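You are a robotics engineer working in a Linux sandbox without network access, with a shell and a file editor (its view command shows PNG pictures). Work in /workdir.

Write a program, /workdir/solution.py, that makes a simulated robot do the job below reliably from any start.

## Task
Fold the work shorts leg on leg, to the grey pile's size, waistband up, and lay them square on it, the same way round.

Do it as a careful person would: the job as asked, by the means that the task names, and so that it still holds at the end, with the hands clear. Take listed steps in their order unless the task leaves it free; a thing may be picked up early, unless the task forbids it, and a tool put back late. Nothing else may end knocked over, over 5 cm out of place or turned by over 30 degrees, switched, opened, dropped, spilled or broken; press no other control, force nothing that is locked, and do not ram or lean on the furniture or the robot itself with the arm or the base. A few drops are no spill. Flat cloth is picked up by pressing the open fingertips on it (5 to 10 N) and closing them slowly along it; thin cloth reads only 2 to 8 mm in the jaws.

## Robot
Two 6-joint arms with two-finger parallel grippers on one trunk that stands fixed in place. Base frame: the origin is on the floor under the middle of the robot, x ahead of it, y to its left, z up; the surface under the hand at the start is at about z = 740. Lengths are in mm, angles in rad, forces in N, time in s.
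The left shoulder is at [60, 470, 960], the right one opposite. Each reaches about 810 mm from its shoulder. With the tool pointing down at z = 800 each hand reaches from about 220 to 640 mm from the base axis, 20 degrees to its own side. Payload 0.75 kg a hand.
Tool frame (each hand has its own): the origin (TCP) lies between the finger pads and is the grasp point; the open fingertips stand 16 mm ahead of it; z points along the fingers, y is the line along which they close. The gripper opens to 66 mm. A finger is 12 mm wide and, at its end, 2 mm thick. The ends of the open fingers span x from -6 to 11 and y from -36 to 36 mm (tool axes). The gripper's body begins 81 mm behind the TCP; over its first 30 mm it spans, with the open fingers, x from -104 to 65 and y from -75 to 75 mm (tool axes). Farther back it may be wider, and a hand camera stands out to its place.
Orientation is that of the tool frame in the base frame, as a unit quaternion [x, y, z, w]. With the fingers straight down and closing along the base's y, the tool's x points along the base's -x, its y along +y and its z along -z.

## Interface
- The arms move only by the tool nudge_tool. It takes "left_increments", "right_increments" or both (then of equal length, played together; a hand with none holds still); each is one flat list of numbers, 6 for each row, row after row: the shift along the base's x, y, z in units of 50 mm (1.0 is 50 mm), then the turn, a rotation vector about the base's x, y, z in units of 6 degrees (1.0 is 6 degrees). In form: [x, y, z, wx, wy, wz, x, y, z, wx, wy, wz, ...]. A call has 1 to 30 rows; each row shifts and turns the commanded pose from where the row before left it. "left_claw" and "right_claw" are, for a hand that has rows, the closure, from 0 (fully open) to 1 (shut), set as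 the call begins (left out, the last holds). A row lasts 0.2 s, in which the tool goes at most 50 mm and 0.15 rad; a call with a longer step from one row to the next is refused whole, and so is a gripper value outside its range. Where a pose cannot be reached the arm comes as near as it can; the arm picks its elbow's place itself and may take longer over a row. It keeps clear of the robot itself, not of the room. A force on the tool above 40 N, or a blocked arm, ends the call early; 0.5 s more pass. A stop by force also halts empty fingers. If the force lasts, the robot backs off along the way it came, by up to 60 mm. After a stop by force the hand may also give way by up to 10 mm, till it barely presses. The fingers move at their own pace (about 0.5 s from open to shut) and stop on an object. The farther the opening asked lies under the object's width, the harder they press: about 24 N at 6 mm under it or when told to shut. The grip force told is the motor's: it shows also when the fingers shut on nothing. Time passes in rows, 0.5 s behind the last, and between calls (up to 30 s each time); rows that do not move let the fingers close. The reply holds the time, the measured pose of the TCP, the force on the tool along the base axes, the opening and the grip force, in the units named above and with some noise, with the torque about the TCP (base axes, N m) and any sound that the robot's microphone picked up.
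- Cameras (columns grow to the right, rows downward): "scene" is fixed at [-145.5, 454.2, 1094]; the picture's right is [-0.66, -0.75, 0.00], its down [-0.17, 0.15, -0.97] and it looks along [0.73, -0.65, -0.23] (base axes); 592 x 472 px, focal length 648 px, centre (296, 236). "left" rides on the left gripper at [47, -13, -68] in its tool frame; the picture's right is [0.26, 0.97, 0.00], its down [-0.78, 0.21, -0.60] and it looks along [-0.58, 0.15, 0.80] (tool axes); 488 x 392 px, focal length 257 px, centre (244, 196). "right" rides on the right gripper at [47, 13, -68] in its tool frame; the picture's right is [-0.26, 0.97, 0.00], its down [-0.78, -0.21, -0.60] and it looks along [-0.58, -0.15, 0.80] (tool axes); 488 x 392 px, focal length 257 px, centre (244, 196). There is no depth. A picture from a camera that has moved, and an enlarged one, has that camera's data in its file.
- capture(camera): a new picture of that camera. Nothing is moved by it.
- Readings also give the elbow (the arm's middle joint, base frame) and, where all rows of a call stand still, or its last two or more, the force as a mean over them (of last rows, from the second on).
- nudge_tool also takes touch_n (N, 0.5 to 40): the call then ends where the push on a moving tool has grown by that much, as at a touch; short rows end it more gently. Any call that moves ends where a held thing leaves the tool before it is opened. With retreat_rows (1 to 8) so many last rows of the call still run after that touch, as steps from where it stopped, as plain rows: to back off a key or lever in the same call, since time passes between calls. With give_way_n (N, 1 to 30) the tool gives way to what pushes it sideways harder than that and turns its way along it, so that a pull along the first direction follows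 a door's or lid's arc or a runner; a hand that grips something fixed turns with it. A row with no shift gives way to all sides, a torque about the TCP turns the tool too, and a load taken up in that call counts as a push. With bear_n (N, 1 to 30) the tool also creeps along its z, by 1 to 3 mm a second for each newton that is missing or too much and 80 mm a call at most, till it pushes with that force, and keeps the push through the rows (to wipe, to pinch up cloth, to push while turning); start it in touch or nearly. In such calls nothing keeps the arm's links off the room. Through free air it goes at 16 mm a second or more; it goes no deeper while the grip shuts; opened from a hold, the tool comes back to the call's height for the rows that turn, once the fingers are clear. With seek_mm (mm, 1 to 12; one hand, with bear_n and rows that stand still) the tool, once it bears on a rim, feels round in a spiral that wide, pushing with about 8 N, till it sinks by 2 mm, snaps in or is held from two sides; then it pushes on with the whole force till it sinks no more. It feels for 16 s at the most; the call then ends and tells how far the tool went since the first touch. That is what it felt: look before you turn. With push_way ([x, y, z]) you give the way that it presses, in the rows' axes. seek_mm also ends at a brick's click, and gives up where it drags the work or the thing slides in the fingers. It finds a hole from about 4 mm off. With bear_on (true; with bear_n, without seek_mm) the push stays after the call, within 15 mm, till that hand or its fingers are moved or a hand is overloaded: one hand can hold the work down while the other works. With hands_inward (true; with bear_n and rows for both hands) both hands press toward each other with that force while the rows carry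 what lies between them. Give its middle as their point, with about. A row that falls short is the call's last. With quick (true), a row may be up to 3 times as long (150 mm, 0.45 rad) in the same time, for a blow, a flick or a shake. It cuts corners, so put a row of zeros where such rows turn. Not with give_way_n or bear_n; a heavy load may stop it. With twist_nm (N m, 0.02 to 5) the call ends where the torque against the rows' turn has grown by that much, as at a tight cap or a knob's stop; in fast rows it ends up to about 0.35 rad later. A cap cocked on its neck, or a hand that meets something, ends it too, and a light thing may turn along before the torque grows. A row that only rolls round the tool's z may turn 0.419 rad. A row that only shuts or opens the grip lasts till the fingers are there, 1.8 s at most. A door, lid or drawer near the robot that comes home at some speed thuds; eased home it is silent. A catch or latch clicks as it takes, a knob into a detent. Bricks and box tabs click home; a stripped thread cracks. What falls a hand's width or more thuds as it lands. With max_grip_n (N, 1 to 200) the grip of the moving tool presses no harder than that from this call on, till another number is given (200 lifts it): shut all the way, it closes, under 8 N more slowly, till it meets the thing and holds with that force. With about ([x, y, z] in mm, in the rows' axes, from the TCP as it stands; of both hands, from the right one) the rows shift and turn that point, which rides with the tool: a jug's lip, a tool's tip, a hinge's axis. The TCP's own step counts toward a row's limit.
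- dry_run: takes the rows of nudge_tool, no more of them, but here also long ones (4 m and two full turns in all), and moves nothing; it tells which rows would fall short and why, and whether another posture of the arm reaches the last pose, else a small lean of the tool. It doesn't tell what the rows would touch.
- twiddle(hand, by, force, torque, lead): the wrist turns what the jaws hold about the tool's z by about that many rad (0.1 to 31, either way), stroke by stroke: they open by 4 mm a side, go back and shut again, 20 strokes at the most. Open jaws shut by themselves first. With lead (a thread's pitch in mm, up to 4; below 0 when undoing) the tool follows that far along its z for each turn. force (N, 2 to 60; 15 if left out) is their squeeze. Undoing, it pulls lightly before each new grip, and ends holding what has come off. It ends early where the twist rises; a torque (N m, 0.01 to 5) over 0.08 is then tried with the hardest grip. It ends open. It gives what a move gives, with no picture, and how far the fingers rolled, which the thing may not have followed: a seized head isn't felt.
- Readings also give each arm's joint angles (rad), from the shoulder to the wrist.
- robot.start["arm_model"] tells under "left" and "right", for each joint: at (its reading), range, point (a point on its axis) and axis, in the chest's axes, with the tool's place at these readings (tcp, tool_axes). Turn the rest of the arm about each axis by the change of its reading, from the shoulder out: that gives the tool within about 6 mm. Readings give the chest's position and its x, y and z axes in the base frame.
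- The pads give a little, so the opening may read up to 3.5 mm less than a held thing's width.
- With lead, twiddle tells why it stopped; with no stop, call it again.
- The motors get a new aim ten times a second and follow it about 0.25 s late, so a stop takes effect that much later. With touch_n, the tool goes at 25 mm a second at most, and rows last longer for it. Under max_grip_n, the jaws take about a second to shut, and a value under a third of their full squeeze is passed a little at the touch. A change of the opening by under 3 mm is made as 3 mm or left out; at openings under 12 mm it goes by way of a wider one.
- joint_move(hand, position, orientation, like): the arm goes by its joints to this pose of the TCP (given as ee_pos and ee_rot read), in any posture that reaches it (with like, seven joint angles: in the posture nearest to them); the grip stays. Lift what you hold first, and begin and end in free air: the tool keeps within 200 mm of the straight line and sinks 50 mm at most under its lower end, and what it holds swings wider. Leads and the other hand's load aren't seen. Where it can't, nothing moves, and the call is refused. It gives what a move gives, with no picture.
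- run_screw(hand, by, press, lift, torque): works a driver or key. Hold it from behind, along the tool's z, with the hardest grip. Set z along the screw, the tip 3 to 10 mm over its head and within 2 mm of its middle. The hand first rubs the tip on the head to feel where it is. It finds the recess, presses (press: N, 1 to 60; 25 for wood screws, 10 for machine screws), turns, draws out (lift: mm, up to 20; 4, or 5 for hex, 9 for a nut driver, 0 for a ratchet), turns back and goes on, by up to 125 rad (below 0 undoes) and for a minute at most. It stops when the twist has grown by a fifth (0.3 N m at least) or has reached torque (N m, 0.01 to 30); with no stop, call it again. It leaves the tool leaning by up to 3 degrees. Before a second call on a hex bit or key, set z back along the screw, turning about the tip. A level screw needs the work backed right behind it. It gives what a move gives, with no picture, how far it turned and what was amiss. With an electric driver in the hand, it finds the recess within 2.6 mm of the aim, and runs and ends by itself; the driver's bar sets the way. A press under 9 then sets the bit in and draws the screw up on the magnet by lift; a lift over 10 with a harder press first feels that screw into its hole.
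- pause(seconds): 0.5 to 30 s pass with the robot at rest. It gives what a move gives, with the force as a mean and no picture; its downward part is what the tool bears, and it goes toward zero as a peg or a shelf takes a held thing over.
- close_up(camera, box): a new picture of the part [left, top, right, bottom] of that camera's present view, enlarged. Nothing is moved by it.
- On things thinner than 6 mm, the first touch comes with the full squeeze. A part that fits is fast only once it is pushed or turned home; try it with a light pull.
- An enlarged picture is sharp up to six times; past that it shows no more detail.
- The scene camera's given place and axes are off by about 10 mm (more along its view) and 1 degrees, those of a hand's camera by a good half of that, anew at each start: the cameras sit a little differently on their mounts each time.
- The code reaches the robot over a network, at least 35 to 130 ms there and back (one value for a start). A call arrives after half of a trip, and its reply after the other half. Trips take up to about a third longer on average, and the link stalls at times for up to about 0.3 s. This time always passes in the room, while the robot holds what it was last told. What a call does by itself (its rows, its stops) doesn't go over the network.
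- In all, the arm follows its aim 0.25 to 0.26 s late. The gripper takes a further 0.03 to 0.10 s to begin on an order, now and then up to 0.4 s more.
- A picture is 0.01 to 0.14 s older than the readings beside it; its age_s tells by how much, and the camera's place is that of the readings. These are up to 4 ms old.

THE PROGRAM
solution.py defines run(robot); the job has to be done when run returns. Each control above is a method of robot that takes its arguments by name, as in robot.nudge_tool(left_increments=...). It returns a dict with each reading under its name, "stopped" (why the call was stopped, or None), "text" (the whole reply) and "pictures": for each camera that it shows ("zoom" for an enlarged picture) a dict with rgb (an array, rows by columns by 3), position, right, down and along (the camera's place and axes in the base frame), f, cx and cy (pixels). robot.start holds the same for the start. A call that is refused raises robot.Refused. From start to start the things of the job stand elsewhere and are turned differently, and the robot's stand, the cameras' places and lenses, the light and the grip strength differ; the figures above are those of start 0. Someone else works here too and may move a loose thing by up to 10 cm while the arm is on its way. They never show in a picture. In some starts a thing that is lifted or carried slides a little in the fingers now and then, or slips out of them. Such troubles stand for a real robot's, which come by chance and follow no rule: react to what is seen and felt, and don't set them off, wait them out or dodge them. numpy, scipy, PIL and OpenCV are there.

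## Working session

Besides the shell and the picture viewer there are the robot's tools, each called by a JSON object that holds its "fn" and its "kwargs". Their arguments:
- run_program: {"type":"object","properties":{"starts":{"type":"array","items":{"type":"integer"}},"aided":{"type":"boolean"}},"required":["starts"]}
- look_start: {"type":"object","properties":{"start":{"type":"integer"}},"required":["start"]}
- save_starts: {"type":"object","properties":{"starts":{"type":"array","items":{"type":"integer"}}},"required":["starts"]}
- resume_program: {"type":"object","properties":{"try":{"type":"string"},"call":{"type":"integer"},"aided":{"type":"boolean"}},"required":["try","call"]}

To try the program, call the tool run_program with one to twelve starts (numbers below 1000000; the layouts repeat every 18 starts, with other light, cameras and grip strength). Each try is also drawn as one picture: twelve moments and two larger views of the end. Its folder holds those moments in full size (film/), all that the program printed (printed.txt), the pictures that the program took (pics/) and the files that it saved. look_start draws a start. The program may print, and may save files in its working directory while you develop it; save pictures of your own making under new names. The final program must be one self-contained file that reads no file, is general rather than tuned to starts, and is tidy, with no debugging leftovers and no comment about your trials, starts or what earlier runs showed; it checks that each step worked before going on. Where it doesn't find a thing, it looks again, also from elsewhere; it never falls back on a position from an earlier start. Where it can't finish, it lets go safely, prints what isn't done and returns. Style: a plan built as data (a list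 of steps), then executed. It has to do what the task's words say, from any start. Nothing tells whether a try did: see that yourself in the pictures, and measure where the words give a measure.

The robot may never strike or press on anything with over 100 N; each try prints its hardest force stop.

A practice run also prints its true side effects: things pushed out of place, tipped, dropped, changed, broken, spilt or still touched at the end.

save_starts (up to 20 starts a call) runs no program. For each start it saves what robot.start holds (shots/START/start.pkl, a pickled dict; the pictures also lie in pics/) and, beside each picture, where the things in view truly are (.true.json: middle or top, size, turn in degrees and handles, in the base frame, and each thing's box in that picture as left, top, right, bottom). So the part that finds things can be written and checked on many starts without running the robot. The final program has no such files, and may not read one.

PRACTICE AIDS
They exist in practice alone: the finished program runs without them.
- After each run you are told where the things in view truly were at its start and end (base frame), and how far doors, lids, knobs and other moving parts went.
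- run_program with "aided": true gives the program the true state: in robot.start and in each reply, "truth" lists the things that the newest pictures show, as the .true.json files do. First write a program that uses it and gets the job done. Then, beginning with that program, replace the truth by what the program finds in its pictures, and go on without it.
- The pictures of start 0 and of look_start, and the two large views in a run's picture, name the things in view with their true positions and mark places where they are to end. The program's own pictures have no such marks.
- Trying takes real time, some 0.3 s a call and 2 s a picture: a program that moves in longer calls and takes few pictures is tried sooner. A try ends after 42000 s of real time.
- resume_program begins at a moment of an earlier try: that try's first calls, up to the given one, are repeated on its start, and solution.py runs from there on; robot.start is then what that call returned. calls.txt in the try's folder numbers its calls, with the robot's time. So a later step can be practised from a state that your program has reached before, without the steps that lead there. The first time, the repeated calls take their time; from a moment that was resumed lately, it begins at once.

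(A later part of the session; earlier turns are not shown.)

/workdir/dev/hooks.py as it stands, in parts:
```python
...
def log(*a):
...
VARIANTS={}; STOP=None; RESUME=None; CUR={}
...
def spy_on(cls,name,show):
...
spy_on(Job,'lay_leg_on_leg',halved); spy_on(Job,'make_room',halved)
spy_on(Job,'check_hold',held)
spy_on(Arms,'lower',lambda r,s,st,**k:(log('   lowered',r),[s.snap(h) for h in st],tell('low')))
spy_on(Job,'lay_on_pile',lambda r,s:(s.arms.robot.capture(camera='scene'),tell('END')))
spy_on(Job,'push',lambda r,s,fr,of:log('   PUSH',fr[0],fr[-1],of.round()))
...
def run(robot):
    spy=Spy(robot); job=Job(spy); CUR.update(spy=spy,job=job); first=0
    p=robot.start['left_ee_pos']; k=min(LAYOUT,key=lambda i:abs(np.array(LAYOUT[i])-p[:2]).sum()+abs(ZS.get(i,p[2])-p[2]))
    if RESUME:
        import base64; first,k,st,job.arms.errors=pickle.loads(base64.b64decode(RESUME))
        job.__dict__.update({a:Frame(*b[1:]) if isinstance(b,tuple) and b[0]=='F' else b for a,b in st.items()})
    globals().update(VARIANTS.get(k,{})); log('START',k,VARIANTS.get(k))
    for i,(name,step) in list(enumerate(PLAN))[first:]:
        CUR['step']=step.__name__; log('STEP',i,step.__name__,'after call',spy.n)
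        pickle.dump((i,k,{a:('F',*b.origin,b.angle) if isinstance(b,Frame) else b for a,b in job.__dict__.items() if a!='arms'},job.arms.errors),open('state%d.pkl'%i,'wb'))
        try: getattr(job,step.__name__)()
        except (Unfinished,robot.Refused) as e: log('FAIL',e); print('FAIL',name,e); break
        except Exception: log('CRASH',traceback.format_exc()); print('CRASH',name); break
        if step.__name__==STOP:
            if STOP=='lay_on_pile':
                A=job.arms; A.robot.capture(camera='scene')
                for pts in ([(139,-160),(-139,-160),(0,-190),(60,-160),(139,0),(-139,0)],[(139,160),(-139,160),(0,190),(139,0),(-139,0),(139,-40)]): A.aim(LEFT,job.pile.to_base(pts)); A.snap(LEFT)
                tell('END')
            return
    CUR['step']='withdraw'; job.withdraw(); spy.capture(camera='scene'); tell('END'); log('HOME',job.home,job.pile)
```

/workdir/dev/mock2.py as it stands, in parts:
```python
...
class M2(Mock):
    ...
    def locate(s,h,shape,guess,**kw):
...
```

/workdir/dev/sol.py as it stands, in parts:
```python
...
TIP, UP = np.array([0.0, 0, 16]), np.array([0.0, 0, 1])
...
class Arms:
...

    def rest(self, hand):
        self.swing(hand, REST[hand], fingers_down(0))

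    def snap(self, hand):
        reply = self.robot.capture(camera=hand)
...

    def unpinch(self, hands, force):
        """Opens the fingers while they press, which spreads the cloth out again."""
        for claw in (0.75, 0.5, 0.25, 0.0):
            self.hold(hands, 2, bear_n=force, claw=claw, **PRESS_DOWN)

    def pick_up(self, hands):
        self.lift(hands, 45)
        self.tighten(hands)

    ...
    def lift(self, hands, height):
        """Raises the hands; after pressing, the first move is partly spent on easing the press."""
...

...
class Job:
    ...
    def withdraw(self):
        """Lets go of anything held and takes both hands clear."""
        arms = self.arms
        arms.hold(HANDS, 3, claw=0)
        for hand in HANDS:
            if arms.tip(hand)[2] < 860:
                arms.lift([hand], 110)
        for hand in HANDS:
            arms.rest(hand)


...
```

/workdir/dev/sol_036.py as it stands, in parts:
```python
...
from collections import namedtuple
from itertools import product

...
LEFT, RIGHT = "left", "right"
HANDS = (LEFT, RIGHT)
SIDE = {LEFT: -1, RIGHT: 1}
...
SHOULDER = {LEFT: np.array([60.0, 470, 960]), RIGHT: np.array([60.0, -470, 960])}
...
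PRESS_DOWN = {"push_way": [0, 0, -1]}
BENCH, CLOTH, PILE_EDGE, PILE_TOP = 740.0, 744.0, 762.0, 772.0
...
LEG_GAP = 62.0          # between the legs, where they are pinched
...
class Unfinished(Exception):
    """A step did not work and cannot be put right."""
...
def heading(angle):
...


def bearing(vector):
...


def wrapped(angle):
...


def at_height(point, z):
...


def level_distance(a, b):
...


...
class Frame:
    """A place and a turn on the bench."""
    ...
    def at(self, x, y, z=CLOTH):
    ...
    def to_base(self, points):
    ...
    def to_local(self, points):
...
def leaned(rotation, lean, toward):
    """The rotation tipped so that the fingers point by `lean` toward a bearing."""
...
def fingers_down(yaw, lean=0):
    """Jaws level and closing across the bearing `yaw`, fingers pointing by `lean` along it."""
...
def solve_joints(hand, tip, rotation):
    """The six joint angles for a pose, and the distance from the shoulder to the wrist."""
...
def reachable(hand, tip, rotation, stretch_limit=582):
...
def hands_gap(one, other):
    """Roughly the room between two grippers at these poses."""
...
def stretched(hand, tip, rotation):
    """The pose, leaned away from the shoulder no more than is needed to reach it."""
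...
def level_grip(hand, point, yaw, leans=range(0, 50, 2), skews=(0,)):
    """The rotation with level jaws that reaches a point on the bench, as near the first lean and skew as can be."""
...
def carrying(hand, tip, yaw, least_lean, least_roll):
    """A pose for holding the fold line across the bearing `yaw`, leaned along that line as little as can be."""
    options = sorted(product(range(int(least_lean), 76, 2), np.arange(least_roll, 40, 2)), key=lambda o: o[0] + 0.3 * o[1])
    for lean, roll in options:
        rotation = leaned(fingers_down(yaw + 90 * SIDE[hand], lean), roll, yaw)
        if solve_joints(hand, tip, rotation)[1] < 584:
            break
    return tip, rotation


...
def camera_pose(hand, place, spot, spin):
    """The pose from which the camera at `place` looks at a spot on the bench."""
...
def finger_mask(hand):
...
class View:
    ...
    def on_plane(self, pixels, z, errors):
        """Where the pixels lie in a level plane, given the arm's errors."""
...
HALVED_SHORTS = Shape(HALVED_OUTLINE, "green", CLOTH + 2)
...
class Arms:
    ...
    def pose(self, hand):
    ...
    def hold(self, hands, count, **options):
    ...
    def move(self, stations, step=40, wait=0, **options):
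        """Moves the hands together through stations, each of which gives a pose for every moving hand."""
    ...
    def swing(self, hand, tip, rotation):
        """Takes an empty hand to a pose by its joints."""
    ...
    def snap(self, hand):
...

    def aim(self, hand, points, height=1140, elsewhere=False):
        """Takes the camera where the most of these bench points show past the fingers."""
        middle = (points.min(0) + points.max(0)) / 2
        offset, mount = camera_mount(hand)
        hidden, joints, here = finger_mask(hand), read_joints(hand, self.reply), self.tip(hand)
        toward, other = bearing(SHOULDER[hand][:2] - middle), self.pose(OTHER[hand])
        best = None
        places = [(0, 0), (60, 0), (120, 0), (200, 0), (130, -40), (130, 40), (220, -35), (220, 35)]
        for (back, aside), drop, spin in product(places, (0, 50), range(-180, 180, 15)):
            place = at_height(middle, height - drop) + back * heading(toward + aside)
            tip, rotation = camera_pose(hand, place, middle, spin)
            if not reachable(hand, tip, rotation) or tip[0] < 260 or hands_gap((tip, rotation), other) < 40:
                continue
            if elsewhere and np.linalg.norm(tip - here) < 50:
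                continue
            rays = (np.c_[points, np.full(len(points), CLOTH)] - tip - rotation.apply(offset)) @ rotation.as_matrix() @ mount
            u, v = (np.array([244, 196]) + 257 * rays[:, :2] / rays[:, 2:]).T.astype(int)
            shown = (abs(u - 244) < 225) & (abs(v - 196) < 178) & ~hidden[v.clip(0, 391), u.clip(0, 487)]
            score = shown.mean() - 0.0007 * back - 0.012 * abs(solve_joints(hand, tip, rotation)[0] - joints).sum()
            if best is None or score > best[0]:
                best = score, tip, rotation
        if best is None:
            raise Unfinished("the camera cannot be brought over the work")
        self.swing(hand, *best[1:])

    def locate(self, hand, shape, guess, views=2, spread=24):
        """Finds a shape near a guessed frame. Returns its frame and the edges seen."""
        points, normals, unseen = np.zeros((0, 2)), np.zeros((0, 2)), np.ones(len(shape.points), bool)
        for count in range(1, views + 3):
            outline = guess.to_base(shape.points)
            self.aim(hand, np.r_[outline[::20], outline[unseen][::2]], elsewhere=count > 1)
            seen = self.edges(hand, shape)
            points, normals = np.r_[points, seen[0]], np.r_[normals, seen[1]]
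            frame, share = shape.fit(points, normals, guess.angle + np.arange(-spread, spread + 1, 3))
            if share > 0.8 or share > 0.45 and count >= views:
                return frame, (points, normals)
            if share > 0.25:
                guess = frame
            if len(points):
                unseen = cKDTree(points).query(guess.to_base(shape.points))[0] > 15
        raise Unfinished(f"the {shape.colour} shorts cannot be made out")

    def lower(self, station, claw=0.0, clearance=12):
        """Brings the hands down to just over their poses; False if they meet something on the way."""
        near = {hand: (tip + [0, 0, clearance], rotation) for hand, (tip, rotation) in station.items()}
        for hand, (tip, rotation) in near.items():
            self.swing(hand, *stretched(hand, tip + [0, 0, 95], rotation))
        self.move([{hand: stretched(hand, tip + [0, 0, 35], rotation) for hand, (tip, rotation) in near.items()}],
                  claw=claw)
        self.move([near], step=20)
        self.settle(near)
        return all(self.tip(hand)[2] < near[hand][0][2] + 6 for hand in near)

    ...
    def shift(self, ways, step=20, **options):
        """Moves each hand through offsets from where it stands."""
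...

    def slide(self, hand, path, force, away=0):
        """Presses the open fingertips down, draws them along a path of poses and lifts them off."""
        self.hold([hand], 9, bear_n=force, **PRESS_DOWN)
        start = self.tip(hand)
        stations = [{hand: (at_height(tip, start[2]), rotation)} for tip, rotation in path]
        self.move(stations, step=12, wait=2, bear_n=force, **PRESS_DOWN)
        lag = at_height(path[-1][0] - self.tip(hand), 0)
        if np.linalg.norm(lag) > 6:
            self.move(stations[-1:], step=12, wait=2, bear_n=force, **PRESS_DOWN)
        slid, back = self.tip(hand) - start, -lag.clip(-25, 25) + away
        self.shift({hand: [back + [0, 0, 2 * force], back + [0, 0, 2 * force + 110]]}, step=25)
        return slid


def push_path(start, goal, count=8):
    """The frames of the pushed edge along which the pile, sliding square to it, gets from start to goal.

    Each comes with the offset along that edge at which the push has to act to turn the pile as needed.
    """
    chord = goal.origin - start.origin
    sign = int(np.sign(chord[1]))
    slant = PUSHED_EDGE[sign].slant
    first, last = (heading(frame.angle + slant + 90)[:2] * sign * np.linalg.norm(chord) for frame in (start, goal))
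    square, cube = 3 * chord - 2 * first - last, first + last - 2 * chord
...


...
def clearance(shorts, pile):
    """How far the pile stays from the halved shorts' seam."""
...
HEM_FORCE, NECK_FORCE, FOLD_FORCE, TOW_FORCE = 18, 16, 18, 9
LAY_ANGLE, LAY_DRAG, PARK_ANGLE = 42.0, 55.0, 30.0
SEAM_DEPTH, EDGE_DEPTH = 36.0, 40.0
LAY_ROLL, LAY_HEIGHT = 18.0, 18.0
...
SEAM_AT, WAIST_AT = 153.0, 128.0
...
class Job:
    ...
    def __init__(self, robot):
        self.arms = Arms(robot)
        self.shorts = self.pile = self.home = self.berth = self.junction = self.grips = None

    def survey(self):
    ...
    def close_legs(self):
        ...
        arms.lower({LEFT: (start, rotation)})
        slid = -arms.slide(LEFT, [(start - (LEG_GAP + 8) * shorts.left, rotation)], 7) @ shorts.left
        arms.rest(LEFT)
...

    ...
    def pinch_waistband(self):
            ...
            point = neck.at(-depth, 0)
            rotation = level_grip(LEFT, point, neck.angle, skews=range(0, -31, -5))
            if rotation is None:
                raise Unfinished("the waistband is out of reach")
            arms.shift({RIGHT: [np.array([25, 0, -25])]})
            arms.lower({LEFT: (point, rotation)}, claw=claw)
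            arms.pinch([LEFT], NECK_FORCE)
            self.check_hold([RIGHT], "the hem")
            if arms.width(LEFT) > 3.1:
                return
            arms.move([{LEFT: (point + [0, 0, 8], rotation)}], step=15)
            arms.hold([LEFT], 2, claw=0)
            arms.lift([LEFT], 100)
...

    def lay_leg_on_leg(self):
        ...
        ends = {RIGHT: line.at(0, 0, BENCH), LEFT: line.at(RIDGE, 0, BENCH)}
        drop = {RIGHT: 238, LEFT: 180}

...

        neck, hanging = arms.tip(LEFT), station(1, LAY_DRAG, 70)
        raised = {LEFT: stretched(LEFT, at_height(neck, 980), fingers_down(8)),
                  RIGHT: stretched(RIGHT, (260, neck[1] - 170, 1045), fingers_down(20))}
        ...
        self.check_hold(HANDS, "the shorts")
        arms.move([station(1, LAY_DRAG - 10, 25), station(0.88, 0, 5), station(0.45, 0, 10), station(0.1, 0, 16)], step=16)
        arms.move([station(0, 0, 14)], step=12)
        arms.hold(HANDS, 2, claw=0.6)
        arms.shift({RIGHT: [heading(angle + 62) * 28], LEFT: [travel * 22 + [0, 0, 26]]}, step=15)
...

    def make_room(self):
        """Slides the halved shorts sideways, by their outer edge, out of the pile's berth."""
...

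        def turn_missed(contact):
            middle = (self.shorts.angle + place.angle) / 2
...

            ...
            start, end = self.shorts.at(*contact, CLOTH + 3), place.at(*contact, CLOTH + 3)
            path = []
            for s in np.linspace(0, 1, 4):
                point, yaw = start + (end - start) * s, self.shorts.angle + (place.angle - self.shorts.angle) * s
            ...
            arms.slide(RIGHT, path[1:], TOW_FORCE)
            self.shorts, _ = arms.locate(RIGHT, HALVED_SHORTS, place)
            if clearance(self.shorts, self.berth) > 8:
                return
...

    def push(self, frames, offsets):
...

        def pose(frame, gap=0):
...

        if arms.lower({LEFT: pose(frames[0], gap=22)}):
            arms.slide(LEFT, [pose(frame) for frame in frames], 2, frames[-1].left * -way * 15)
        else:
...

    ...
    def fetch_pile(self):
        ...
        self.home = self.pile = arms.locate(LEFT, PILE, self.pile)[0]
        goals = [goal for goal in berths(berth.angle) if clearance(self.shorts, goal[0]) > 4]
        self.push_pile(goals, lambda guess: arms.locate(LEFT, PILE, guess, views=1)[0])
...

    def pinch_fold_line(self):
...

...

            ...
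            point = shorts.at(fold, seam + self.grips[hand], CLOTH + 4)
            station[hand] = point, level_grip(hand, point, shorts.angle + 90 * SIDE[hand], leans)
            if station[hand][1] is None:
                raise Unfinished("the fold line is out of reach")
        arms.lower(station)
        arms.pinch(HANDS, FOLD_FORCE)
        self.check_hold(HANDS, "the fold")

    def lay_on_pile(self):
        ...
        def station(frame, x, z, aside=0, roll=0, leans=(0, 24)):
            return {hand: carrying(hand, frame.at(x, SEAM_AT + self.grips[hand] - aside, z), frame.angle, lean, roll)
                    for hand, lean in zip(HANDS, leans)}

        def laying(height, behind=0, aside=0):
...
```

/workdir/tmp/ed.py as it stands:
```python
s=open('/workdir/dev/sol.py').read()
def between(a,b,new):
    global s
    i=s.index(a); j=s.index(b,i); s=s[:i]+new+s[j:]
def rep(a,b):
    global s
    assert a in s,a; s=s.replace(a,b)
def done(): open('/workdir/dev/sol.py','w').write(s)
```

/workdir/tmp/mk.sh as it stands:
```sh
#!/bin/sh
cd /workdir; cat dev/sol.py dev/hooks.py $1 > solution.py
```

View /workdir/tmp/m1.png

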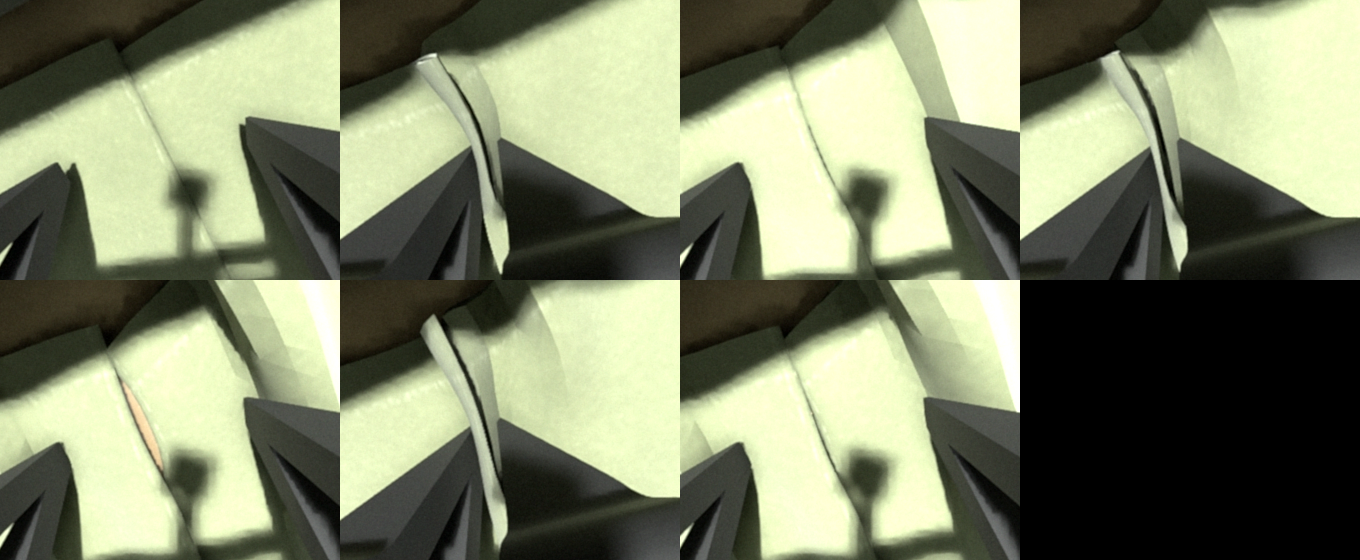

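```bash
cd /workdir
python3 - <<'P'
exec(open('/workdir/tmp/ed.py').read())
between('''    def unpinch(self, hands, force):''','''    def pick_up(self, hands):''','')
between('''    def slide(self, hand, path, force, away=0):''','''def push_path(''','''    def slide(self, hand, paths, force, away=0):
        """Presses the open fingertips down, draws them along paths of poses and lifts them off."""
        self.hold([hand], 9, bear_n=force, **PRESS_DOWN)
        start = self.tip(hand)
        for path in paths:
            stations = [{hand: (at_height(tip, start[2]), rotation)} for tip, rotation in path]
            for _ in range(5):
                self.move(stations, step=12, wait=2, bear_n=force, **PRESS_DOWN)
                stations, lag = stations[-1:], at_height(path[-1][0] - self.tip(hand), 0)
                if np.linalg.norm(lag) < 7:
                    break
        slid, back = self.tip(hand) - start, -lag.clip(-25, 25) + away
        self.shift({hand: [back + [0, 0, 2 * force], back + [0, 0, 2 * force + 110]]}, step=25)
        return slid


''')
rep('''arms.slide(LEFT, [(start - (LEG_GAP + 8) * shorts.left, rotation)], 7)''','''arms.slide(LEFT, [[(start - (LEG_GAP + 6) * shorts.left, rotation)]], 7)''')
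rep('''arms.slide(LEFT, [pose(frame) for frame in frames], 2,''','''arms.slide(LEFT, [[pose(frame) for frame in frames]], 2,''')
# lower: refusals
rep('''        for hand, (tip, rotation) in near.items():
            self.swing(hand, *stretched(hand, tip + [0, 0, 95], rotation))
''','''        try:
            for hand, (tip, rotation) in near.items():
                self.swing(hand, *stretched(hand, tip + [0, 0, 95], rotation))
        except self.robot.Refused:
            return False
''')
rep('''False if they meet something on the way."""''','''False if they do not get there."""''')
# aim: try the next best
between('''        best = None
        places = [(0, 0)''','''    def locate(self''','''        options = []
        places = [(0, 0), (60, 0), (120, 0), (200, 0), (130, -40), (130, 40), (220, -35), (220, 35)]
        for (back, aside), drop, spin in product(places, (0, 50), range(-180, 180, 15)):
            place = at_height(middle, height - drop) + back * heading(toward + aside)
            tip, rotation = camera_pose(hand, place, middle, spin)
            if not reachable(hand, tip, rotation) or tip[0] < 260 or hands_gap((tip, rotation), other) < 40:
                continue
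            if elsewhere and np.linalg.norm(tip - here) < 50:
                continue
            rays = (np.c_[points, np.full(len(points), CLOTH)] - tip - rotation.apply(offset)) @ rotation.as_matrix() @ mount
            u, v = (np.array([244, 196]) + 257 * rays[:, :2] / rays[:, 2:]).T.astype(int)
            shown = (abs(u - 244) < 225) & (abs(v - 196) < 178) & ~hidden[v.clip(0, 391), u.clip(0, 487)]
            cost = 0.0007 * back + 0.012 * abs(solve_joints(hand, tip, rotation)[0] - joints).sum() - shown.mean()
            options.append((cost, tip, rotation))
        for _, tip, rotation in sorted(options, key=lambda option: option[0])[:12]:
            with suppress(self.robot.Refused):
                return self.swing(hand, tip, rotation)
        raise Unfinished("the camera cannot be brought over the work")

''')
rep('''from itertools import product''','''from contextlib import suppress
from itertools import product''')
rep('''    def aim(self, hand, points''','''    def clutter(self, hand):
        """Bench points that a new picture shows covered by something other than the shorts."""
        view = self.snap(hand)
        other = (view.masks["wood"] + view.masks["green"] + finger_mask(hand) == 0).astype("u1")
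        rows, columns = np.nonzero(cv2.morphologyEx(other, cv2.MORPH_OPEN, np.ones((7, 7), "u1"))[::3, ::3])
        return view.on_plane(3 * np.c_[columns, rows] + 0.5, BENCH, self.errors[hand])

    def aim(self, hand, points''')
# waistband
rep('''            rotation = level_grip(LEFT, point, neck.angle, skews=range(0, -31, -5))
            if rotation is None:
                raise Unfinished("the waistband is out of reach")
            arms.shift({RIGHT: [np.array([25, 0, -25])]})
            arms.lower({LEFT: (point, rotation)}, claw=claw)
''','''            arms.shift({RIGHT: [np.array([25, 0, -25])]})
            for skew in (0, -12, -24, -36):
                rotation = level_grip(LEFT, point, neck.angle + skew, skews=range(0, -31, -5))
                if rotation is not None and arms.lower({LEFT: (point, rotation)}, claw=claw):
                    break
            else:
                raise Unfinished("the waistband is out of reach")
''')
# first lay
between('''        drop = {RIGHT: 238, LEFT: 180}''','''        raised = {LEFT''','''
        def station(number):
            tips = {hand: ends[hand] - travel * SIDE_LAY[hand][number][0] + UP * SIDE_LAY[hand][number][1]
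                    for hand in HANDS}
            return {RIGHT: stretched(RIGHT, tips[RIGHT], fingers_down(line.angle, -3 * number)),
                    LEFT: stretched(LEFT, tips[LEFT], leaned(fingers_down(line.angle - 10), 30, bearing(-travel)))}

        neck, hanging = arms.tip(LEFT), station(0)
''')
rep('''        arms.move([station(1, LAY_DRAG - 10, 25), station(0.88, 0, 5), station(0.45, 0, 10), station(0.1, 0, 16)], step=16)
        arms.move([station(0, 0, 14)], step=12)
''','''        arms.move([station(number) for number in range(1, 5)], step=16)
        arms.move([station(5)], step=12)
''')
rep('''LAY_ANGLE, LAY_DRAG, PARK_ANGLE = 42.0, 55.0, 30.0
''','''LAY_ANGLE, PARK_ANGLE, OVERSHOOT = 42.0, 29.0, 24.0
# The hands' ways in laying leg on leg: distance still to go, and height over the bench.
SIDE_LAY = {RIGHT: [(338, 308), (328, 258), (245, 212), (115, 125), (24, 40), (0, 14)],
            LEFT: [(235, 250), (225, 205), (158, 163), (81, 91), (18, 34), (0, 14)]}
''')
between('''    def make_room(self):''','''        def turn_missed''','''    def parking_place(self):
        """The nearest place for the halved shorts that is clear of the pile's berth and of other things."""
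        arms, line = self.arms, Frame(*self.berth.origin, PARK_ANGLE)
        aside = clearance(line, self.berth) - 20
        places = [Frame(*line.to_base([ahead, aside]), PARK_ANGLE) for ahead in range(-300, -80, 4)]
        places = [place for place in places if 568 < level_distance(place.at(215, -243), SHOULDER[RIGHT]) < 612]
        arms.aim(RIGHT, places[0].to_base(list(product((-20, 40, 200), (-150, -250, -340)))), 1080)
        clutter = arms.clutter(RIGHT)

        def covered(place):
            return (abs(place.to_local(clutter) - (146, -225)) < (154, 115)).all(1).sum() // 5

        return min(places, key=covered)

    def make_room(self):
        """Slides the halved shorts out of the pile's berth; a short stroke back takes out the bend that this makes."""
        arms, place = self.arms, self.parking_place()

''')
between('''            path = []
            for s in np.linspace(0, 1, 4):''','''            self.shorts, _ = arms.locate(RIGHT, HALVED_SHORTS, place)''','''            points = [*np.linspace(start, end - OVERSHOOT * place.left, 4), end + 3 * place.left]
            yaws = [*np.linspace(self.shorts.angle, place.angle, 4), place.angle]
            path = [(point, level_grip(RIGHT, point, yaw, range(10, 56, 2))) for point, yaw in zip(points, yaws)]
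            if any(rotation is None for _, rotation in path) or not arms.lower({RIGHT: path[0]}):
                break
            arms.slide(RIGHT, [path[1:-1], path[-1:]], TOW_FORCE)
''')
rep("if clearance(self.shorts, self.berth) > 8:","if clearance(self.shorts, self.berth) > 4:")
rep("if clearance(self.shorts, goal[0]) > 4]","if clearance(self.shorts, goal[0]) > 2]")
# fold pinch with skew
rep('''            station[hand] = point, level_grip(hand, point, shorts.angle + 90 * SIDE[hand], leans)
''','''            yaw = shorts.angle + 90 * SIDE[hand]
            station[hand] = point, level_grip(hand, point, yaw, leans, range(0, -25 * SIDE[hand], -2 * SIDE[hand]))
''')
rep('''                raise Unfinished("the fold line is out of reach")
        arms.lower(station)
''','''                raise Unfinished("the fold line is out of reach")
            self.skews[hand] = wrapped(bearing(station[hand][1].apply([0, 1, 0])) - 90 - yaw)
        if not arms.lower(station):
            raise Unfinished("the fold line is out of reach")
''')
rep('''self.junction = self.grips = None
''','''self.junction = None
        self.grips, self.skews = {}, {}
''')
rep('''            return {hand: carrying(hand, frame.at(x, SEAM_AT + self.grips[hand] - aside, z), frame.angle, lean, roll)
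                    for hand, lean in zip(HANDS, leans)}
''','''            for short in range(0, 60, 4):
                poses = {hand: carrying(hand, frame.at(x, SEAM_AT + self.grips[hand] - aside - short, z),
                                        frame.angle + self.skews[hand], lean, roll) for hand, lean in zip(HANDS, leans)}
                if poses[RIGHT] and poses[LEFT]:
                    return poses
            raise Unfinished("the pile is out of reach")
''')
rep('''range(int(least_lean), 76, 2)''','''range(int(least_lean), 70, 2)''')
rep('''        if solve_joints(hand, tip, rotation)[1] < 584:
            break
    return tip, rotation
''','''        if solve_joints(hand, tip, rotation)[1] < 584:
            return tip, rotation
    return None
''')
done()
P
python3 - <<'P'
s=open('/workdir/dev/hooks.py').read()
s=s.replace("spy_on(Job,'check_hold',held)","spy_on(Job,'check_hold',held)\nspy_on(Job,'parking_place',lambda r,s:log('   PLACE',r,round(level_distance(r.at(215,-243),SHOULDER[RIGHT]))))\nspy_on(Job,'pinch_fold_line',lambda r,s:log('   GRIPS',s.grips,s.skews))")
s=s.replace("    globals().update(VARIANTS","        job.skews=job.skews or {}; job.grips=job.grips or {}\n    globals().update(VARIANTS")
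open('/workdir/dev/hooks.py','w').write(s)
P
grep -n "moment" dev/mock.py | head; tmp/mk.sh; python3 dev/mock2.py 7 6 4
```

```text
21:        for h in SH: r.update({h+'_ee_pos':list(s.p[h][0]),h+'_ee_rot':list(s.p[h][1].as_quat()),h+'_wrist_force':[0,0,8],h+'_width':s.w[h],h+'_gripper_force':0,h+'_moment':[0,0,0]})
start 7
  call 127: right table [ 556.3 -238.4  756.6] 737.0
  call 128: right table [ 556.3 -238.4  756.6] 737.0
  call 129: right table [ 556.3 -238.4  756.6] 737.0
  call 130: right table [ 556.3 -238.4  756.6] 737.0
  time 281 calls 172
   BERTH (415,435,6.0) (411,167,-6.0)
start 6
  call 138: right table [ 565.2 -262.3  756.6] 737.0
  call 139: right table [ 565.2 -262.3  756.6] 737.0
  call 140: right table [ 565.2 -262.3  756.6] 737.0
  call 141: right table [ 565.2 -262.3  756.6] 737.0
  time 320 calls 192
   BERTH (335,609,2.1) (389,134,8.0)
start 4
  call 129: right table [ 539.9 -212.3  756.6] 737.0
  call 130: right table [ 539.9 -212.3  756.6] 737.0
  call 131: right table [ 539.9 -212.3  756.6] 737.0
  call 132: right table [ 539.9 -212.3  756.6] 737.0
  call 147: right platform [272.9 147.3 811.8]
  time 284 calls 174
   BERTH (501,531,0.0) (428,198,-18.0)
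```

```bash
cd /workdir && grep -n -B6 -A3 "platform" dev/mock.py | cut -c1-260; grep -E "PLACE|GRIPS|^#14[5-9]" tmp/log.txt | cut -c1-200
```

```text
29-            q=nearest(r[0],s.q[h])
30-            if abs(q[4])<0.15: say(h+' wrist singular',p)
31-            if os.environ.get('Q'): s.qq=(h,p.round(),np.round(q,2).tolist())
32-            if q[1]>1.24 or q[1]<-1.8 or q[4]>2.18 or q[4]<-1.8 or abs(q[5])>3.02 or abs(q[3])>3.0 or q[2]>3.05: say(h+' joint limit',p,np.round(q,2).tolist())
33-            if not jump and np.abs(q-s.q[h]).max()>0.7: say(h+' joint jump',p,np.round(s.q[h],2).tolist(),np.round(q,2).tolist())
34-            s.q[h]=q; B=body(h,p,R,s.w[h])
35:            if ((B[:,0]<165)&(B[:,2]<838)&(abs(B[:,1])<600)).any(): say(h+' platform',p)
36-            if B[:,2].min()<738: say(h+' table',p,B[:,2].min().round())
37-        A,B=(body(h,*s.p[h],s.w[h]) for h in SH); d=np.linalg.norm(A[:,None]-B[None],axis=2).min()
38-        if d<28: say('hands near',round(d),s.p['left'][0],s.p['right'][0])
   PLACE (250,-84,29.0) 568
   GRIPS {'left': -36.0, 'right': np.float64(-242.17705356765904)} {'right': np.float64(0.0), 'left': np.float64(0.0)}
#145 t=233 n  l [369.2 339.7 790. ] F=[0 0 8] w=5 g=0 r [305.7 143.6 790. ] F=[0 0 8] w=5 g=0 
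#146 t=234 n left_claw=0.7 l [369.2 339.7 790. ] F=[0 0 8] w=19.800000000000004 g=0 r [305.7 143.6 790. ] F=[0 0 8] w=19.800000000000004 g=0 
#147 t=237 n  l [342.5 348.3 920. ] F=[0 0 8] w=19.800000000000004 g=0 r [279.  152.2 920. ] F=[0 0 8] w=19.800000000000004 g=0 
#148 t=237 n left_claw=0 l [342.5 348.3 920. ] F=[0 0 8] w=66 g=0 r [279.  152.2 920. ] F=[0 0 8] w=66 g=0 
#149 t=240 j  r [ 330. -400. 1000.] F=[0 0 8] w=66 g=0 
```

```bash
cd /workdir && python3 - <<'P'
exec(open('/workdir/tmp/ed.py').read())
rep('''    def rest(self, hand):
''','''    def rest(self, hand):
        if self.tip(hand)[2] < 840:
            self.lift([hand], 100)
''')
rep('''        for hand in HANDS:
            if arms.tip(hand)[2] < 860:
                arms.lift([hand], 110)
''','')
done()
P
tmp/mk.sh; python3 dev/mock2.py 12 | grep -v table
```

```text
start 12
  call 49: hands near 27 [476.5 -19.6 865.6] [ 260.1   15.8 1005.7]
  time 283 calls 172
   BERTH (374,436,-3.0) (389,134,8.0)
```

{"fn": "run_program", "kwargs": {"starts": [54,55,56,58,59,60,62,63,66,70,71,69], "aided": true}}

```text
start 54: the program ran to its end; ended at 300 s after 213 calls; force stops 0; side effects: none; picture: runs/040_start54/film.png
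truly, at the start (base frame, mm): work shorts middle [423.0, 0.0, 743.0], its own corners (two of the hem, then the upper outer ends) [[185.0, -317.0, 746.0], [185.0, 317.0, 746.0], [665.0, 198.0, 747.0], [664.0, -195.0, 750.0]], the middle of its top edge [665.0, 0.0, 743.0], 100% lying open; scrap tray middle [280.0, -420.0, 756.0], turned -90.0 degrees; worn gear middle [305.0, -560.0, 782.0], turned -90.0 degrees; new gear middle [500.0, -530.0, 765.0], turned -70.0 degrees
truly, at the end (base frame, mm): work shorts middle [383.0, 525.0, 782.0], its own corners (two of the hem, then the upper outer ends) [[461.0, 346.0, 776.0], [409.0, 480.0, 783.0], [559.0, 507.0, 769.0], [518.0, 533.0, 795.0]], the middle of its top edge [496.0, 688.0, 753.0], 32% lying open; folded shorts middle [401.0, 501.0, 764.0], turned -92.0 degrees; scrap tray middle [280.0, -420.0, 756.0], turned -90.0 degrees; folded shorts middle [399.0, 499.0, 748.0], turned -93.0 degrees; worn gear middle [305.0, -560.0, 782.0], turned -90.0 degrees; ratchet cover middle [305.0, -573.0, 780.0], turned -90.0 degrees; worn pawl middle [305.0, -592.0, 778.0], turned -90.0 degrees; new gear middle [500.0, -530.0, 765.0], turned -70.0 degrees; new pawl middle [469.0, -619.0, 761.0], turned -55.0 degrees

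start 55: the program ran to its end; ended at 288 s after 196 calls; force stops 0; side effects: none; picture: runs/040_start55/film.png
truly, at the start (base frame, mm): work shorts middle [423.0, 0.0, 743.0], its own corners (two of the hem, then the upper outer ends) [[185.0, -317.0, 746.0], [185.0, 317.0, 746.0], [665.0, 198.0, 747.0], [664.0, -195.0, 750.0]], the middle of its top edge [665.0, 0.0, 743.0], 100% lying open; scrap tray middle [280.0, -420.0, 756.0], turned -90.0 degrees
truly, at the end (base frame, mm): work shorts middle [377.0, 507.0, 783.0], its own corners (two of the hem, then the upper outer ends) [[465.0, 335.0, 773.0], [491.0, 358.0, 790.0], [516.0, 475.0, 773.0], [526.0, 473.0, 791.0]], the middle of its top edge [493.0, 663.0, 786.0], 31% lying open; folded shorts middle [400.0, 484.0, 764.0], turned -83.0 degrees; scrap tray middle [280.0, -420.0, 756.0], turned -90.0 degrees; folded shorts middle [402.0, 478.0, 748.0], turned -83.0 degrees; worn gear middle [305.0, -560.0, 782.0], turned -90.0 degrees; ratchet cover middle [305.0, -573.0, 780.0], turned -90.0 degrees; worn pawl middle [305.0, -592.0, 778.0], turned -90.0 degrees; new gear middle [500.0, -530.0, 765.0], turned -70.0 degrees

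start 56: the program ran to its end; ended at 317 s after 208 calls; force stops 0; side effects: none; picture: runs/040_start56/film.png
truly, at the start (base frame, mm): work shorts middle [423.0, 0.0, 743.0], its own corners (two of the hem, then the upper outer ends) [[185.0, -317.0, 746.0], [185.0, 317.0, 746.0], [665.0, 198.0, 747.0], [664.0, -195.0, 750.0]], the middle of its top edge [665.0, 0.0, 743.0], 100% lying open; scrap tray middle [280.0, -420.0, 756.0], turned -90.0 degrees; new gear middle [500.0, -530.0, 765.0], turned -70.0 degrees; worn gear middle [305.0, -560.0, 782.0], turned -90.0 degrees; ratchet cover middle [305.0, -573.0, 780.0], turned -90.0 degrees
truly, at the end (base frame, mm): work shorts middle [439.0, 516.0, 781.0], its own corners (two of the hem, then the upper outer ends) [[512.0, 345.0, 773.0], [544.0, 359.0, 779.0], [602.0, 493.0, 770.0], [585.0, 475.0, 790.0]], the middle of its top edge [566.0, 664.0, 803.0], 32% lying open; scrap tray middle [280.0, -420.0, 756.0], turned -90.0 degrees; folded shorts middle [457.0, 495.0, 764.0], turned -84.0 degrees; worn gear middle [305.0, -560.0, 782.0], turned -90.0 degrees; ratchet cover middle [305.0, -573.0, 780.0], turned -90.0 degrees; folded shorts middle [457.0, 491.0, 748.0], turned -85.0 degrees; worn pawl middle [305.0, -592.0, 778.0], turned -90.0 degrees; new gear middle [500.0, -530.0, 765.0], turned -70.0 degrees; new pawl middle [469.0, -619.0, 761.0], turned -55.0 degrees

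start 58: the program ran to its end; ended at 242 s after 151 calls; force stops 0; side effects: shorts pile was pushed out of place; picture: runs/040_start58/film.png
truly, at the start (base frame, mm): work shorts middle [473.0, 50.0, 743.0], its own corners (two of the hem, then the upper outer ends) [[235.0, -267.0, 746.0], [235.0, 367.0, 746.0], [715.0, 248.0, 747.0], [714.0, -145.0, 750.0]], the middle of its top edge [715.0, 50.0, 743.0], 100% lying open; scrap tray middle [330.0, -370.0, 756.0], turned -90.0 degrees; folded shorts middle [501.0, 531.0, 764.0], turned -90.0 degrees; folded shorts middle [495.0, 536.0, 748.0], turned -92.0 degrees; worn gear middle [355.0, -510.0, 782.0], turned -90.0 degrees
truly, at the end (base frame, mm): work shorts middle [556.0, -71.0, 746.0], its own corners (two of the hem, then the upper outer ends) [[435.0, -333.0, 759.0], [441.0, -333.0, 742.0], [791.0, -3.0, 743.0], [787.0, -7.0, 760.0]], the middle of its top edge [692.0, 165.0, 752.0], 48% lying open; worn gear middle [355.0, -510.0, 782.0], turned -90.0 degrees; scrap tray middle [330.0, -370.0, 756.0], turned -90.0 degrees; ratchet cover middle [355.0, -523.0, 780.0], turned -90.0 degrees; worn pawl middle [355.0, -542.0, 778.0], turned -90.0 degrees; new gear middle [550.0, -480.0, 765.0], turned -70.0 degrees; new pawl middle [519.0, -569.0, 761.0], turned -55.0 degrees; folded shorts middle [412.0, 127.0, 764.0], turned -121.0 degrees; folded shorts middle [412.0, 135.0, 748.0], turned -121.0 degrees
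FAIL fetch the pile the pile did not reach the middle of the bench

start 59: the program ran to its end; ended at 294 s after 198 calls; force stops 0; side effects: none; picture: runs/040_start59/film.png
truly, at the start (base frame, mm): work shorts middle [473.0, 50.0, 743.0], its own corners (two of the hem, then the upper outer ends) [[235.0, -267.0, 746.0], [235.0, 367.0, 746.0], [715.0, 248.0, 747.0], [714.0, -145.0, 750.0]], the middle of its top edge [715.0, 50.0, 743.0], 100% lying open; scrap tray middle [330.0, -370.0, 756.0], turned -90.0 degrees; folded shorts middle [403.0, 530.0, 764.0], turned -87.0 degrees; folded shorts middle [396.0, 535.0, 748.0], turned -89.0 degrees
truly, at the end (base frame, mm): work shorts middle [376.0, 566.0, 783.0], its own corners (two of the hem, then the upper outer ends) [[413.0, 376.0, 760.0], [458.0, 396.0, 785.0], [531.0, 527.0, 773.0], [529.0, 526.0, 793.0]], the middle of its top edge [509.0, 719.0, 781.0], 31% lying open; worn gear middle [355.0, -510.0, 782.0], turned -90.0 degrees; ratchet cover middle [355.0, -523.0, 780.0], turned -90.0 degrees; scrap tray middle [330.0, -370.0, 756.0], turned -90.0 degrees; folded shorts middle [398.0, 546.0, 764.0], turned -87.0 degrees; worn pawl middle [355.0, -542.0, 778.0], turned -90.0 degrees; folded shorts middle [400.0, 541.0, 748.0], turned -86.0 degrees; new gear middle [550.0, -480.0, 765.0], turned -70.0 degrees; new pawl middle [519.0, -569.0, 761.0], turned -55.0 degrees

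start 60: the program ran to its end; ended at 329 s after 217 calls; force stops 0; side effects: none; picture: runs/040_start60/film.png
truly, at the start (base frame, mm): work shorts middle [423.0, 100.0, 743.0], its own corners (two of the hem, then the upper outer ends) [[185.0, -217.0, 746.0], [185.0, 417.0, 746.0], [665.0, 298.0, 747.0], [664.0, -95.0, 750.0]], the middle of its top edge [665.0, 100.0, 743.0], 100% lying open; scrap tray middle [280.0, -320.0, 756.0], turned -90.0 degrees; folded shorts middle [335.0, 610.0, 764.0], turned -88.0 degrees
truly, at the end (base frame, mm): work shorts middle [354.0, 643.0, 782.0], its own corners (two of the hem, then the upper outer ends) [[428.0, 469.0, 773.0], [464.0, 492.0, 780.0], [513.0, 613.0, 774.0], [503.0, 608.0, 793.0]], the middle of its top edge [473.0, 802.0, 787.0], 31% lying open; ratchet cover middle [305.0, -473.0, 780.0], turned -90.0 degrees; worn gear middle [305.0, -460.0, 782.0], turned -90.0 degrees; worn pawl middle [305.0, -492.0, 778.0], turned -90.0 degrees; scrap tray middle [280.0, -320.0, 756.0], turned -90.0 degrees; folded shorts middle [370.0, 623.0, 764.0], turned -82.0 degrees; new gear middle [500.0, -430.0, 765.0], turned -70.0 degrees; folded shorts middle [364.0, 620.0, 748.0], turned -83.0 degrees; new pawl middle [469.0, -519.0, 761.0], turned -55.0 degrees; leaflet middle [713.0, -527.0, 873.0], turned -91.0 degrees

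start 62: the program ran to its end; ended at 298 s after 190 calls; force stops 0; side effects: none; picture: runs/040_start62/film.png
truly, at the start (base frame, mm): work shorts middle [423.0, 0.0, 743.0], its own corners (two of the hem, then the upper outer ends) [[185.0, -317.0, 746.0], [185.0, 317.0, 746.0], [665.0, 198.0, 747.0], [664.0, -195.0, 750.0]], the middle of its top edge [665.0, 0.0, 743.0], 100% lying open; scrap tray middle [280.0, -420.0, 756.0], turned -90.0 degrees
truly, at the end (base frame, mm): work shorts middle [358.0, 535.0, 783.0], its own corners (two of the hem, then the upper outer ends) [[438.0, 351.0, 780.0], [463.0, 384.0, 786.0], [502.0, 496.0, 773.0], [505.0, 489.0, 791.0]], the middle of its top edge [485.0, 680.0, 792.0], 31% lying open; folded shorts middle [369.0, 502.0, 764.0], turned -86.0 degrees; scrap tray middle [280.0, -420.0, 756.0], turned -90.0 degrees; worn gear middle [305.0, -560.0, 782.0], turned -90.0 degrees; ratchet cover middle [305.0, -573.0, 780.0], turned -90.0 degrees; worn pawl middle [305.0, -592.0, 778.0], turned -90.0 degrees; new gear middle [500.0, -530.0, 765.0], turned -70.0 degrees; new pawl middle [469.0, -619.0, 761.0], turned -55.0 degrees

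start 63: the program ran to its end; ended at 296 s after 204 calls; force stops 0; side effects: shorts is still touched; picture: runs/040_start63/film.png
truly, at the start (base frame, mm): work shorts middle [473.0, -50.0, 743.0], its own corners (two of the hem, then the upper outer ends) [[235.0, -367.0, 746.0], [235.0, 267.0, 746.0], [715.0, 148.0, 747.0], [714.0, -245.0, 750.0]], the middle of its top edge [715.0, -50.0, 743.0], 100% lying open; scrap tray middle [330.0, -470.0, 756.0], turned -90.0 degrees
truly, at the end (base frame, mm): work shorts middle [261.0, 523.0, 772.0], its own corners (two of the hem, then the upper outer ends) [[372.0, 367.0, 777.0], [312.0, 456.0, 777.0], [449.0, 562.0, 783.0], [396.0, 539.0, 795.0]], the middle of its top edge [351.0, 695.0, 713.0], 30% lying open; folded shorts middle [351.0, 458.0, 764.0], turned -81.0 degrees; folded shorts middle [351.0, 453.0, 748.0], turned -82.0 degrees; scrap tray middle [330.0, -470.0, 756.0], turned -90.0 degrees; worn gear middle [355.0, -610.0, 782.0], turned -90.0 degrees; ratchet cover middle [355.0, -623.0, 780.0], turned -90.0 degrees; worn pawl middle [355.0, -642.0, 778.0], turned -90.0 degrees; new gear middle [550.0, -580.0, 765.0], turned -70.0 degrees; new pawl middle [519.0, -669.0, 761.0], turned -55.0 degrees

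start 66: the program ran to its end; ended at 292 s after 189 calls; force stops 0; side effects: none; picture: runs/040_start66/film.png
truly, at the start (base frame, mm): work shorts middle [423.0, -50.0, 743.0], its own corners (two of the hem, then the upper outer ends) [[185.0, -367.0, 746.0], [185.0, 267.0, 746.0], [665.0, 148.0, 747.0], [664.0, -245.0, 750.0]], the middle of its top edge [665.0, -50.0, 743.0], 100% lying open; scrap tray middle [280.0, -470.0, 756.0], turned -90.0 degrees; folded shorts middle [374.0, 437.0, 764.0], turned -93.0 degrees; folded shorts middle [368.0, 443.0, 748.0], turned -96.0 degrees
truly, at the end (base frame, mm): work shorts middle [362.0, 468.0, 783.0], its own corners (two of the hem, then the upper outer ends) [[404.0, 286.0, 779.0], [456.0, 309.0, 786.0], [492.0, 393.0, 775.0], [508.0, 412.0, 790.0]], the middle of its top edge [512.0, 591.0, 778.0], 31% lying open; folded shorts middle [393.0, 438.0, 764.0], turned -90.0 degrees; scrap tray middle [280.0, -470.0, 756.0], turned -90.0 degrees; worn gear middle [305.0, -610.0, 782.0], turned -90.0 degrees; ratchet cover middle [305.0, -623.0, 780.0], turned -90.0 degrees; worn pawl middle [305.0, -642.0, 778.0], turned -90.0 degrees; new gear middle [500.0, -580.0, 765.0], turned -70.0 degrees; new pawl middle [469.0, -669.0, 761.0], turned -55.0 degrees

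start 70: the program ran to its end; ended at 229 s after 151 calls; force stops 0; side effects: shorts pile was pushed out of place; picture: runs/040_start70/film.png
truly, at the start (base frame, mm): work shorts middle [473.0, -50.0, 743.0], its own corners (two of the hem, then the upper outer ends) [[235.0, -367.0, 746.0], [235.0, 267.0, 746.0], [715.0, 148.0, 747.0], [714.0, -245.0, 750.0]], the middle of its top edge [715.0, -50.0, 743.0], 100% lying open; scrap tray middle [330.0, -470.0, 756.0], turned -90.0 degrees; folded shorts middle [422.0, 450.0, 764.0], turned -87.0 degrees; folded shorts middle [416.0, 455.0, 748.0], turned -90.0 degrees; new gear middle [550.0, -580.0, 765.0], turned -70.0 degrees
truly, at the end (base frame, mm): work shorts middle [554.0, -104.0, 747.0], its own corners (two of the hem, then the upper outer ends) [[456.0, -383.0, 747.0], [465.0, -159.0, 741.0], [769.0, 26.0, 747.0], [736.0, -1.0, 763.0]], the middle of its top edge [619.0, 142.0, 752.0], 51% lying open; scrap tray middle [330.0, -470.0, 756.0], turned -90.0 degrees; worn gear middle [355.0, -610.0, 782.0], turned -90.0 degrees; ratchet cover middle [355.0, -623.0, 780.0], turned -90.0 degrees; worn pawl middle [355.0, -642.0, 778.0], turned -90.0 degrees; new gear middle [550.0, -580.0, 765.0], turned -70.0 degrees; folded shorts middle [407.0, 147.0, 764.0], turned -87.0 degrees; folded shorts middle [405.0, 145.0, 748.0], turned -88.0 degrees
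FAIL take the second fold line the fold line is out of reach

start 71: the program ran to its end; ended at 82 s after 62 calls; force stops 0; side effects: none; picture: runs/040_start71/film.png
truly, at the start (base frame, mm): work shorts middle [473.0, 50.0, 743.0], its own corners (two of the hem, then the upper outer ends) [[235.0, -267.0, 746.0], [235.0, 367.0, 746.0], [715.0, 248.0, 747.0], [714.0, -145.0, 750.0]], the middle of its top edge [715.0, 50.0, 743.0], 100% lying open; folded shorts middle [422.0, 536.0, 764.0], turned -89.0 degrees; scrap tray middle [330.0, -370.0, 756.0], turned -90.0 degrees; folded shorts middle [416.0, 541.0, 748.0], turned -91.0 degrees
truly, at the end (base frame, mm): work shorts middle [373.0, 66.0, 745.0], its own corners (two of the hem, then the upper outer ends) [[167.0, 35.0, 692.0], [190.0, 277.0, 742.0], [631.0, 219.0, 745.0], [531.0, -158.0, 749.0]], the middle of its top edge [582.0, 30.0, 742.0], 70% lying open; worn gear middle [355.0, -510.0, 782.0], turned -90.0 degrees; ratchet cover middle [355.0, -523.0, 780.0], turned -90.0 degrees; scrap tray middle [330.0, -370.0, 756.0], turned -90.0 degrees; folded shorts middle [422.0, 536.0, 764.0], turned -89.0 degrees; worn pawl middle [355.0, -542.0, 778.0], turned -90.0 degrees; folded shorts middle [416.0, 541.0, 748.0], turned -91.0 degrees; new gear middle [550.0, -480.0, 765.0], turned -70.0 degrees; new pawl middle [519.0, -569.0, 761.0], turned -55.0 degrees
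FAIL take the waistband the waistband was not found

start 69: the program ran to its end; ended at 320 s after 204 calls; force stops 0; side effects: none; picture: runs/040_start69/film.png
truly, at the start (base frame, mm): work shorts middle [423.0, 0.0, 743.0], its own corners (two of the hem, then the upper outer ends) [[185.0, -317.0, 746.0], [185.0, 317.0, 746.0], [665.0, 198.0, 747.0], [664.0, -195.0, 750.0]], the middle of its top edge [665.0, 0.0, 743.0], 100% lying open; scrap tray middle [280.0, -420.0, 756.0], turned -90.0 degrees
truly, at the end (base frame, mm): work shorts middle [403.0, 526.0, 783.0], its own corners (two of the hem, then the upper outer ends) [[497.0, 353.0, 773.0], [521.0, 396.0, 787.0], [547.0, 492.0, 774.0], [565.0, 495.0, 788.0]], the middle of its top edge [519.0, 684.0, 784.0], 31% lying open; scrap tray middle [280.0, -420.0, 756.0], turned -90.0 degrees; folded shorts middle [438.0, 503.0, 764.0], turned -80.0 degrees; folded shorts middle [433.0, 500.0, 748.0], turned -82.0 degrees; worn gear middle [305.0, -560.0, 782.0], turned -90.0 degrees; ratchet cover middle [305.0, -573.0, 780.0], turned -90.0 degrees; worn pawl middle [305.0, -592.0, 778.0], turned -90.0 degrees; new gear middle [500.0, -530.0, 765.0], turned -70.0 degrees; new pawl middle [469.0, -619.0, 761.0], turned -55.0 degrees
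```

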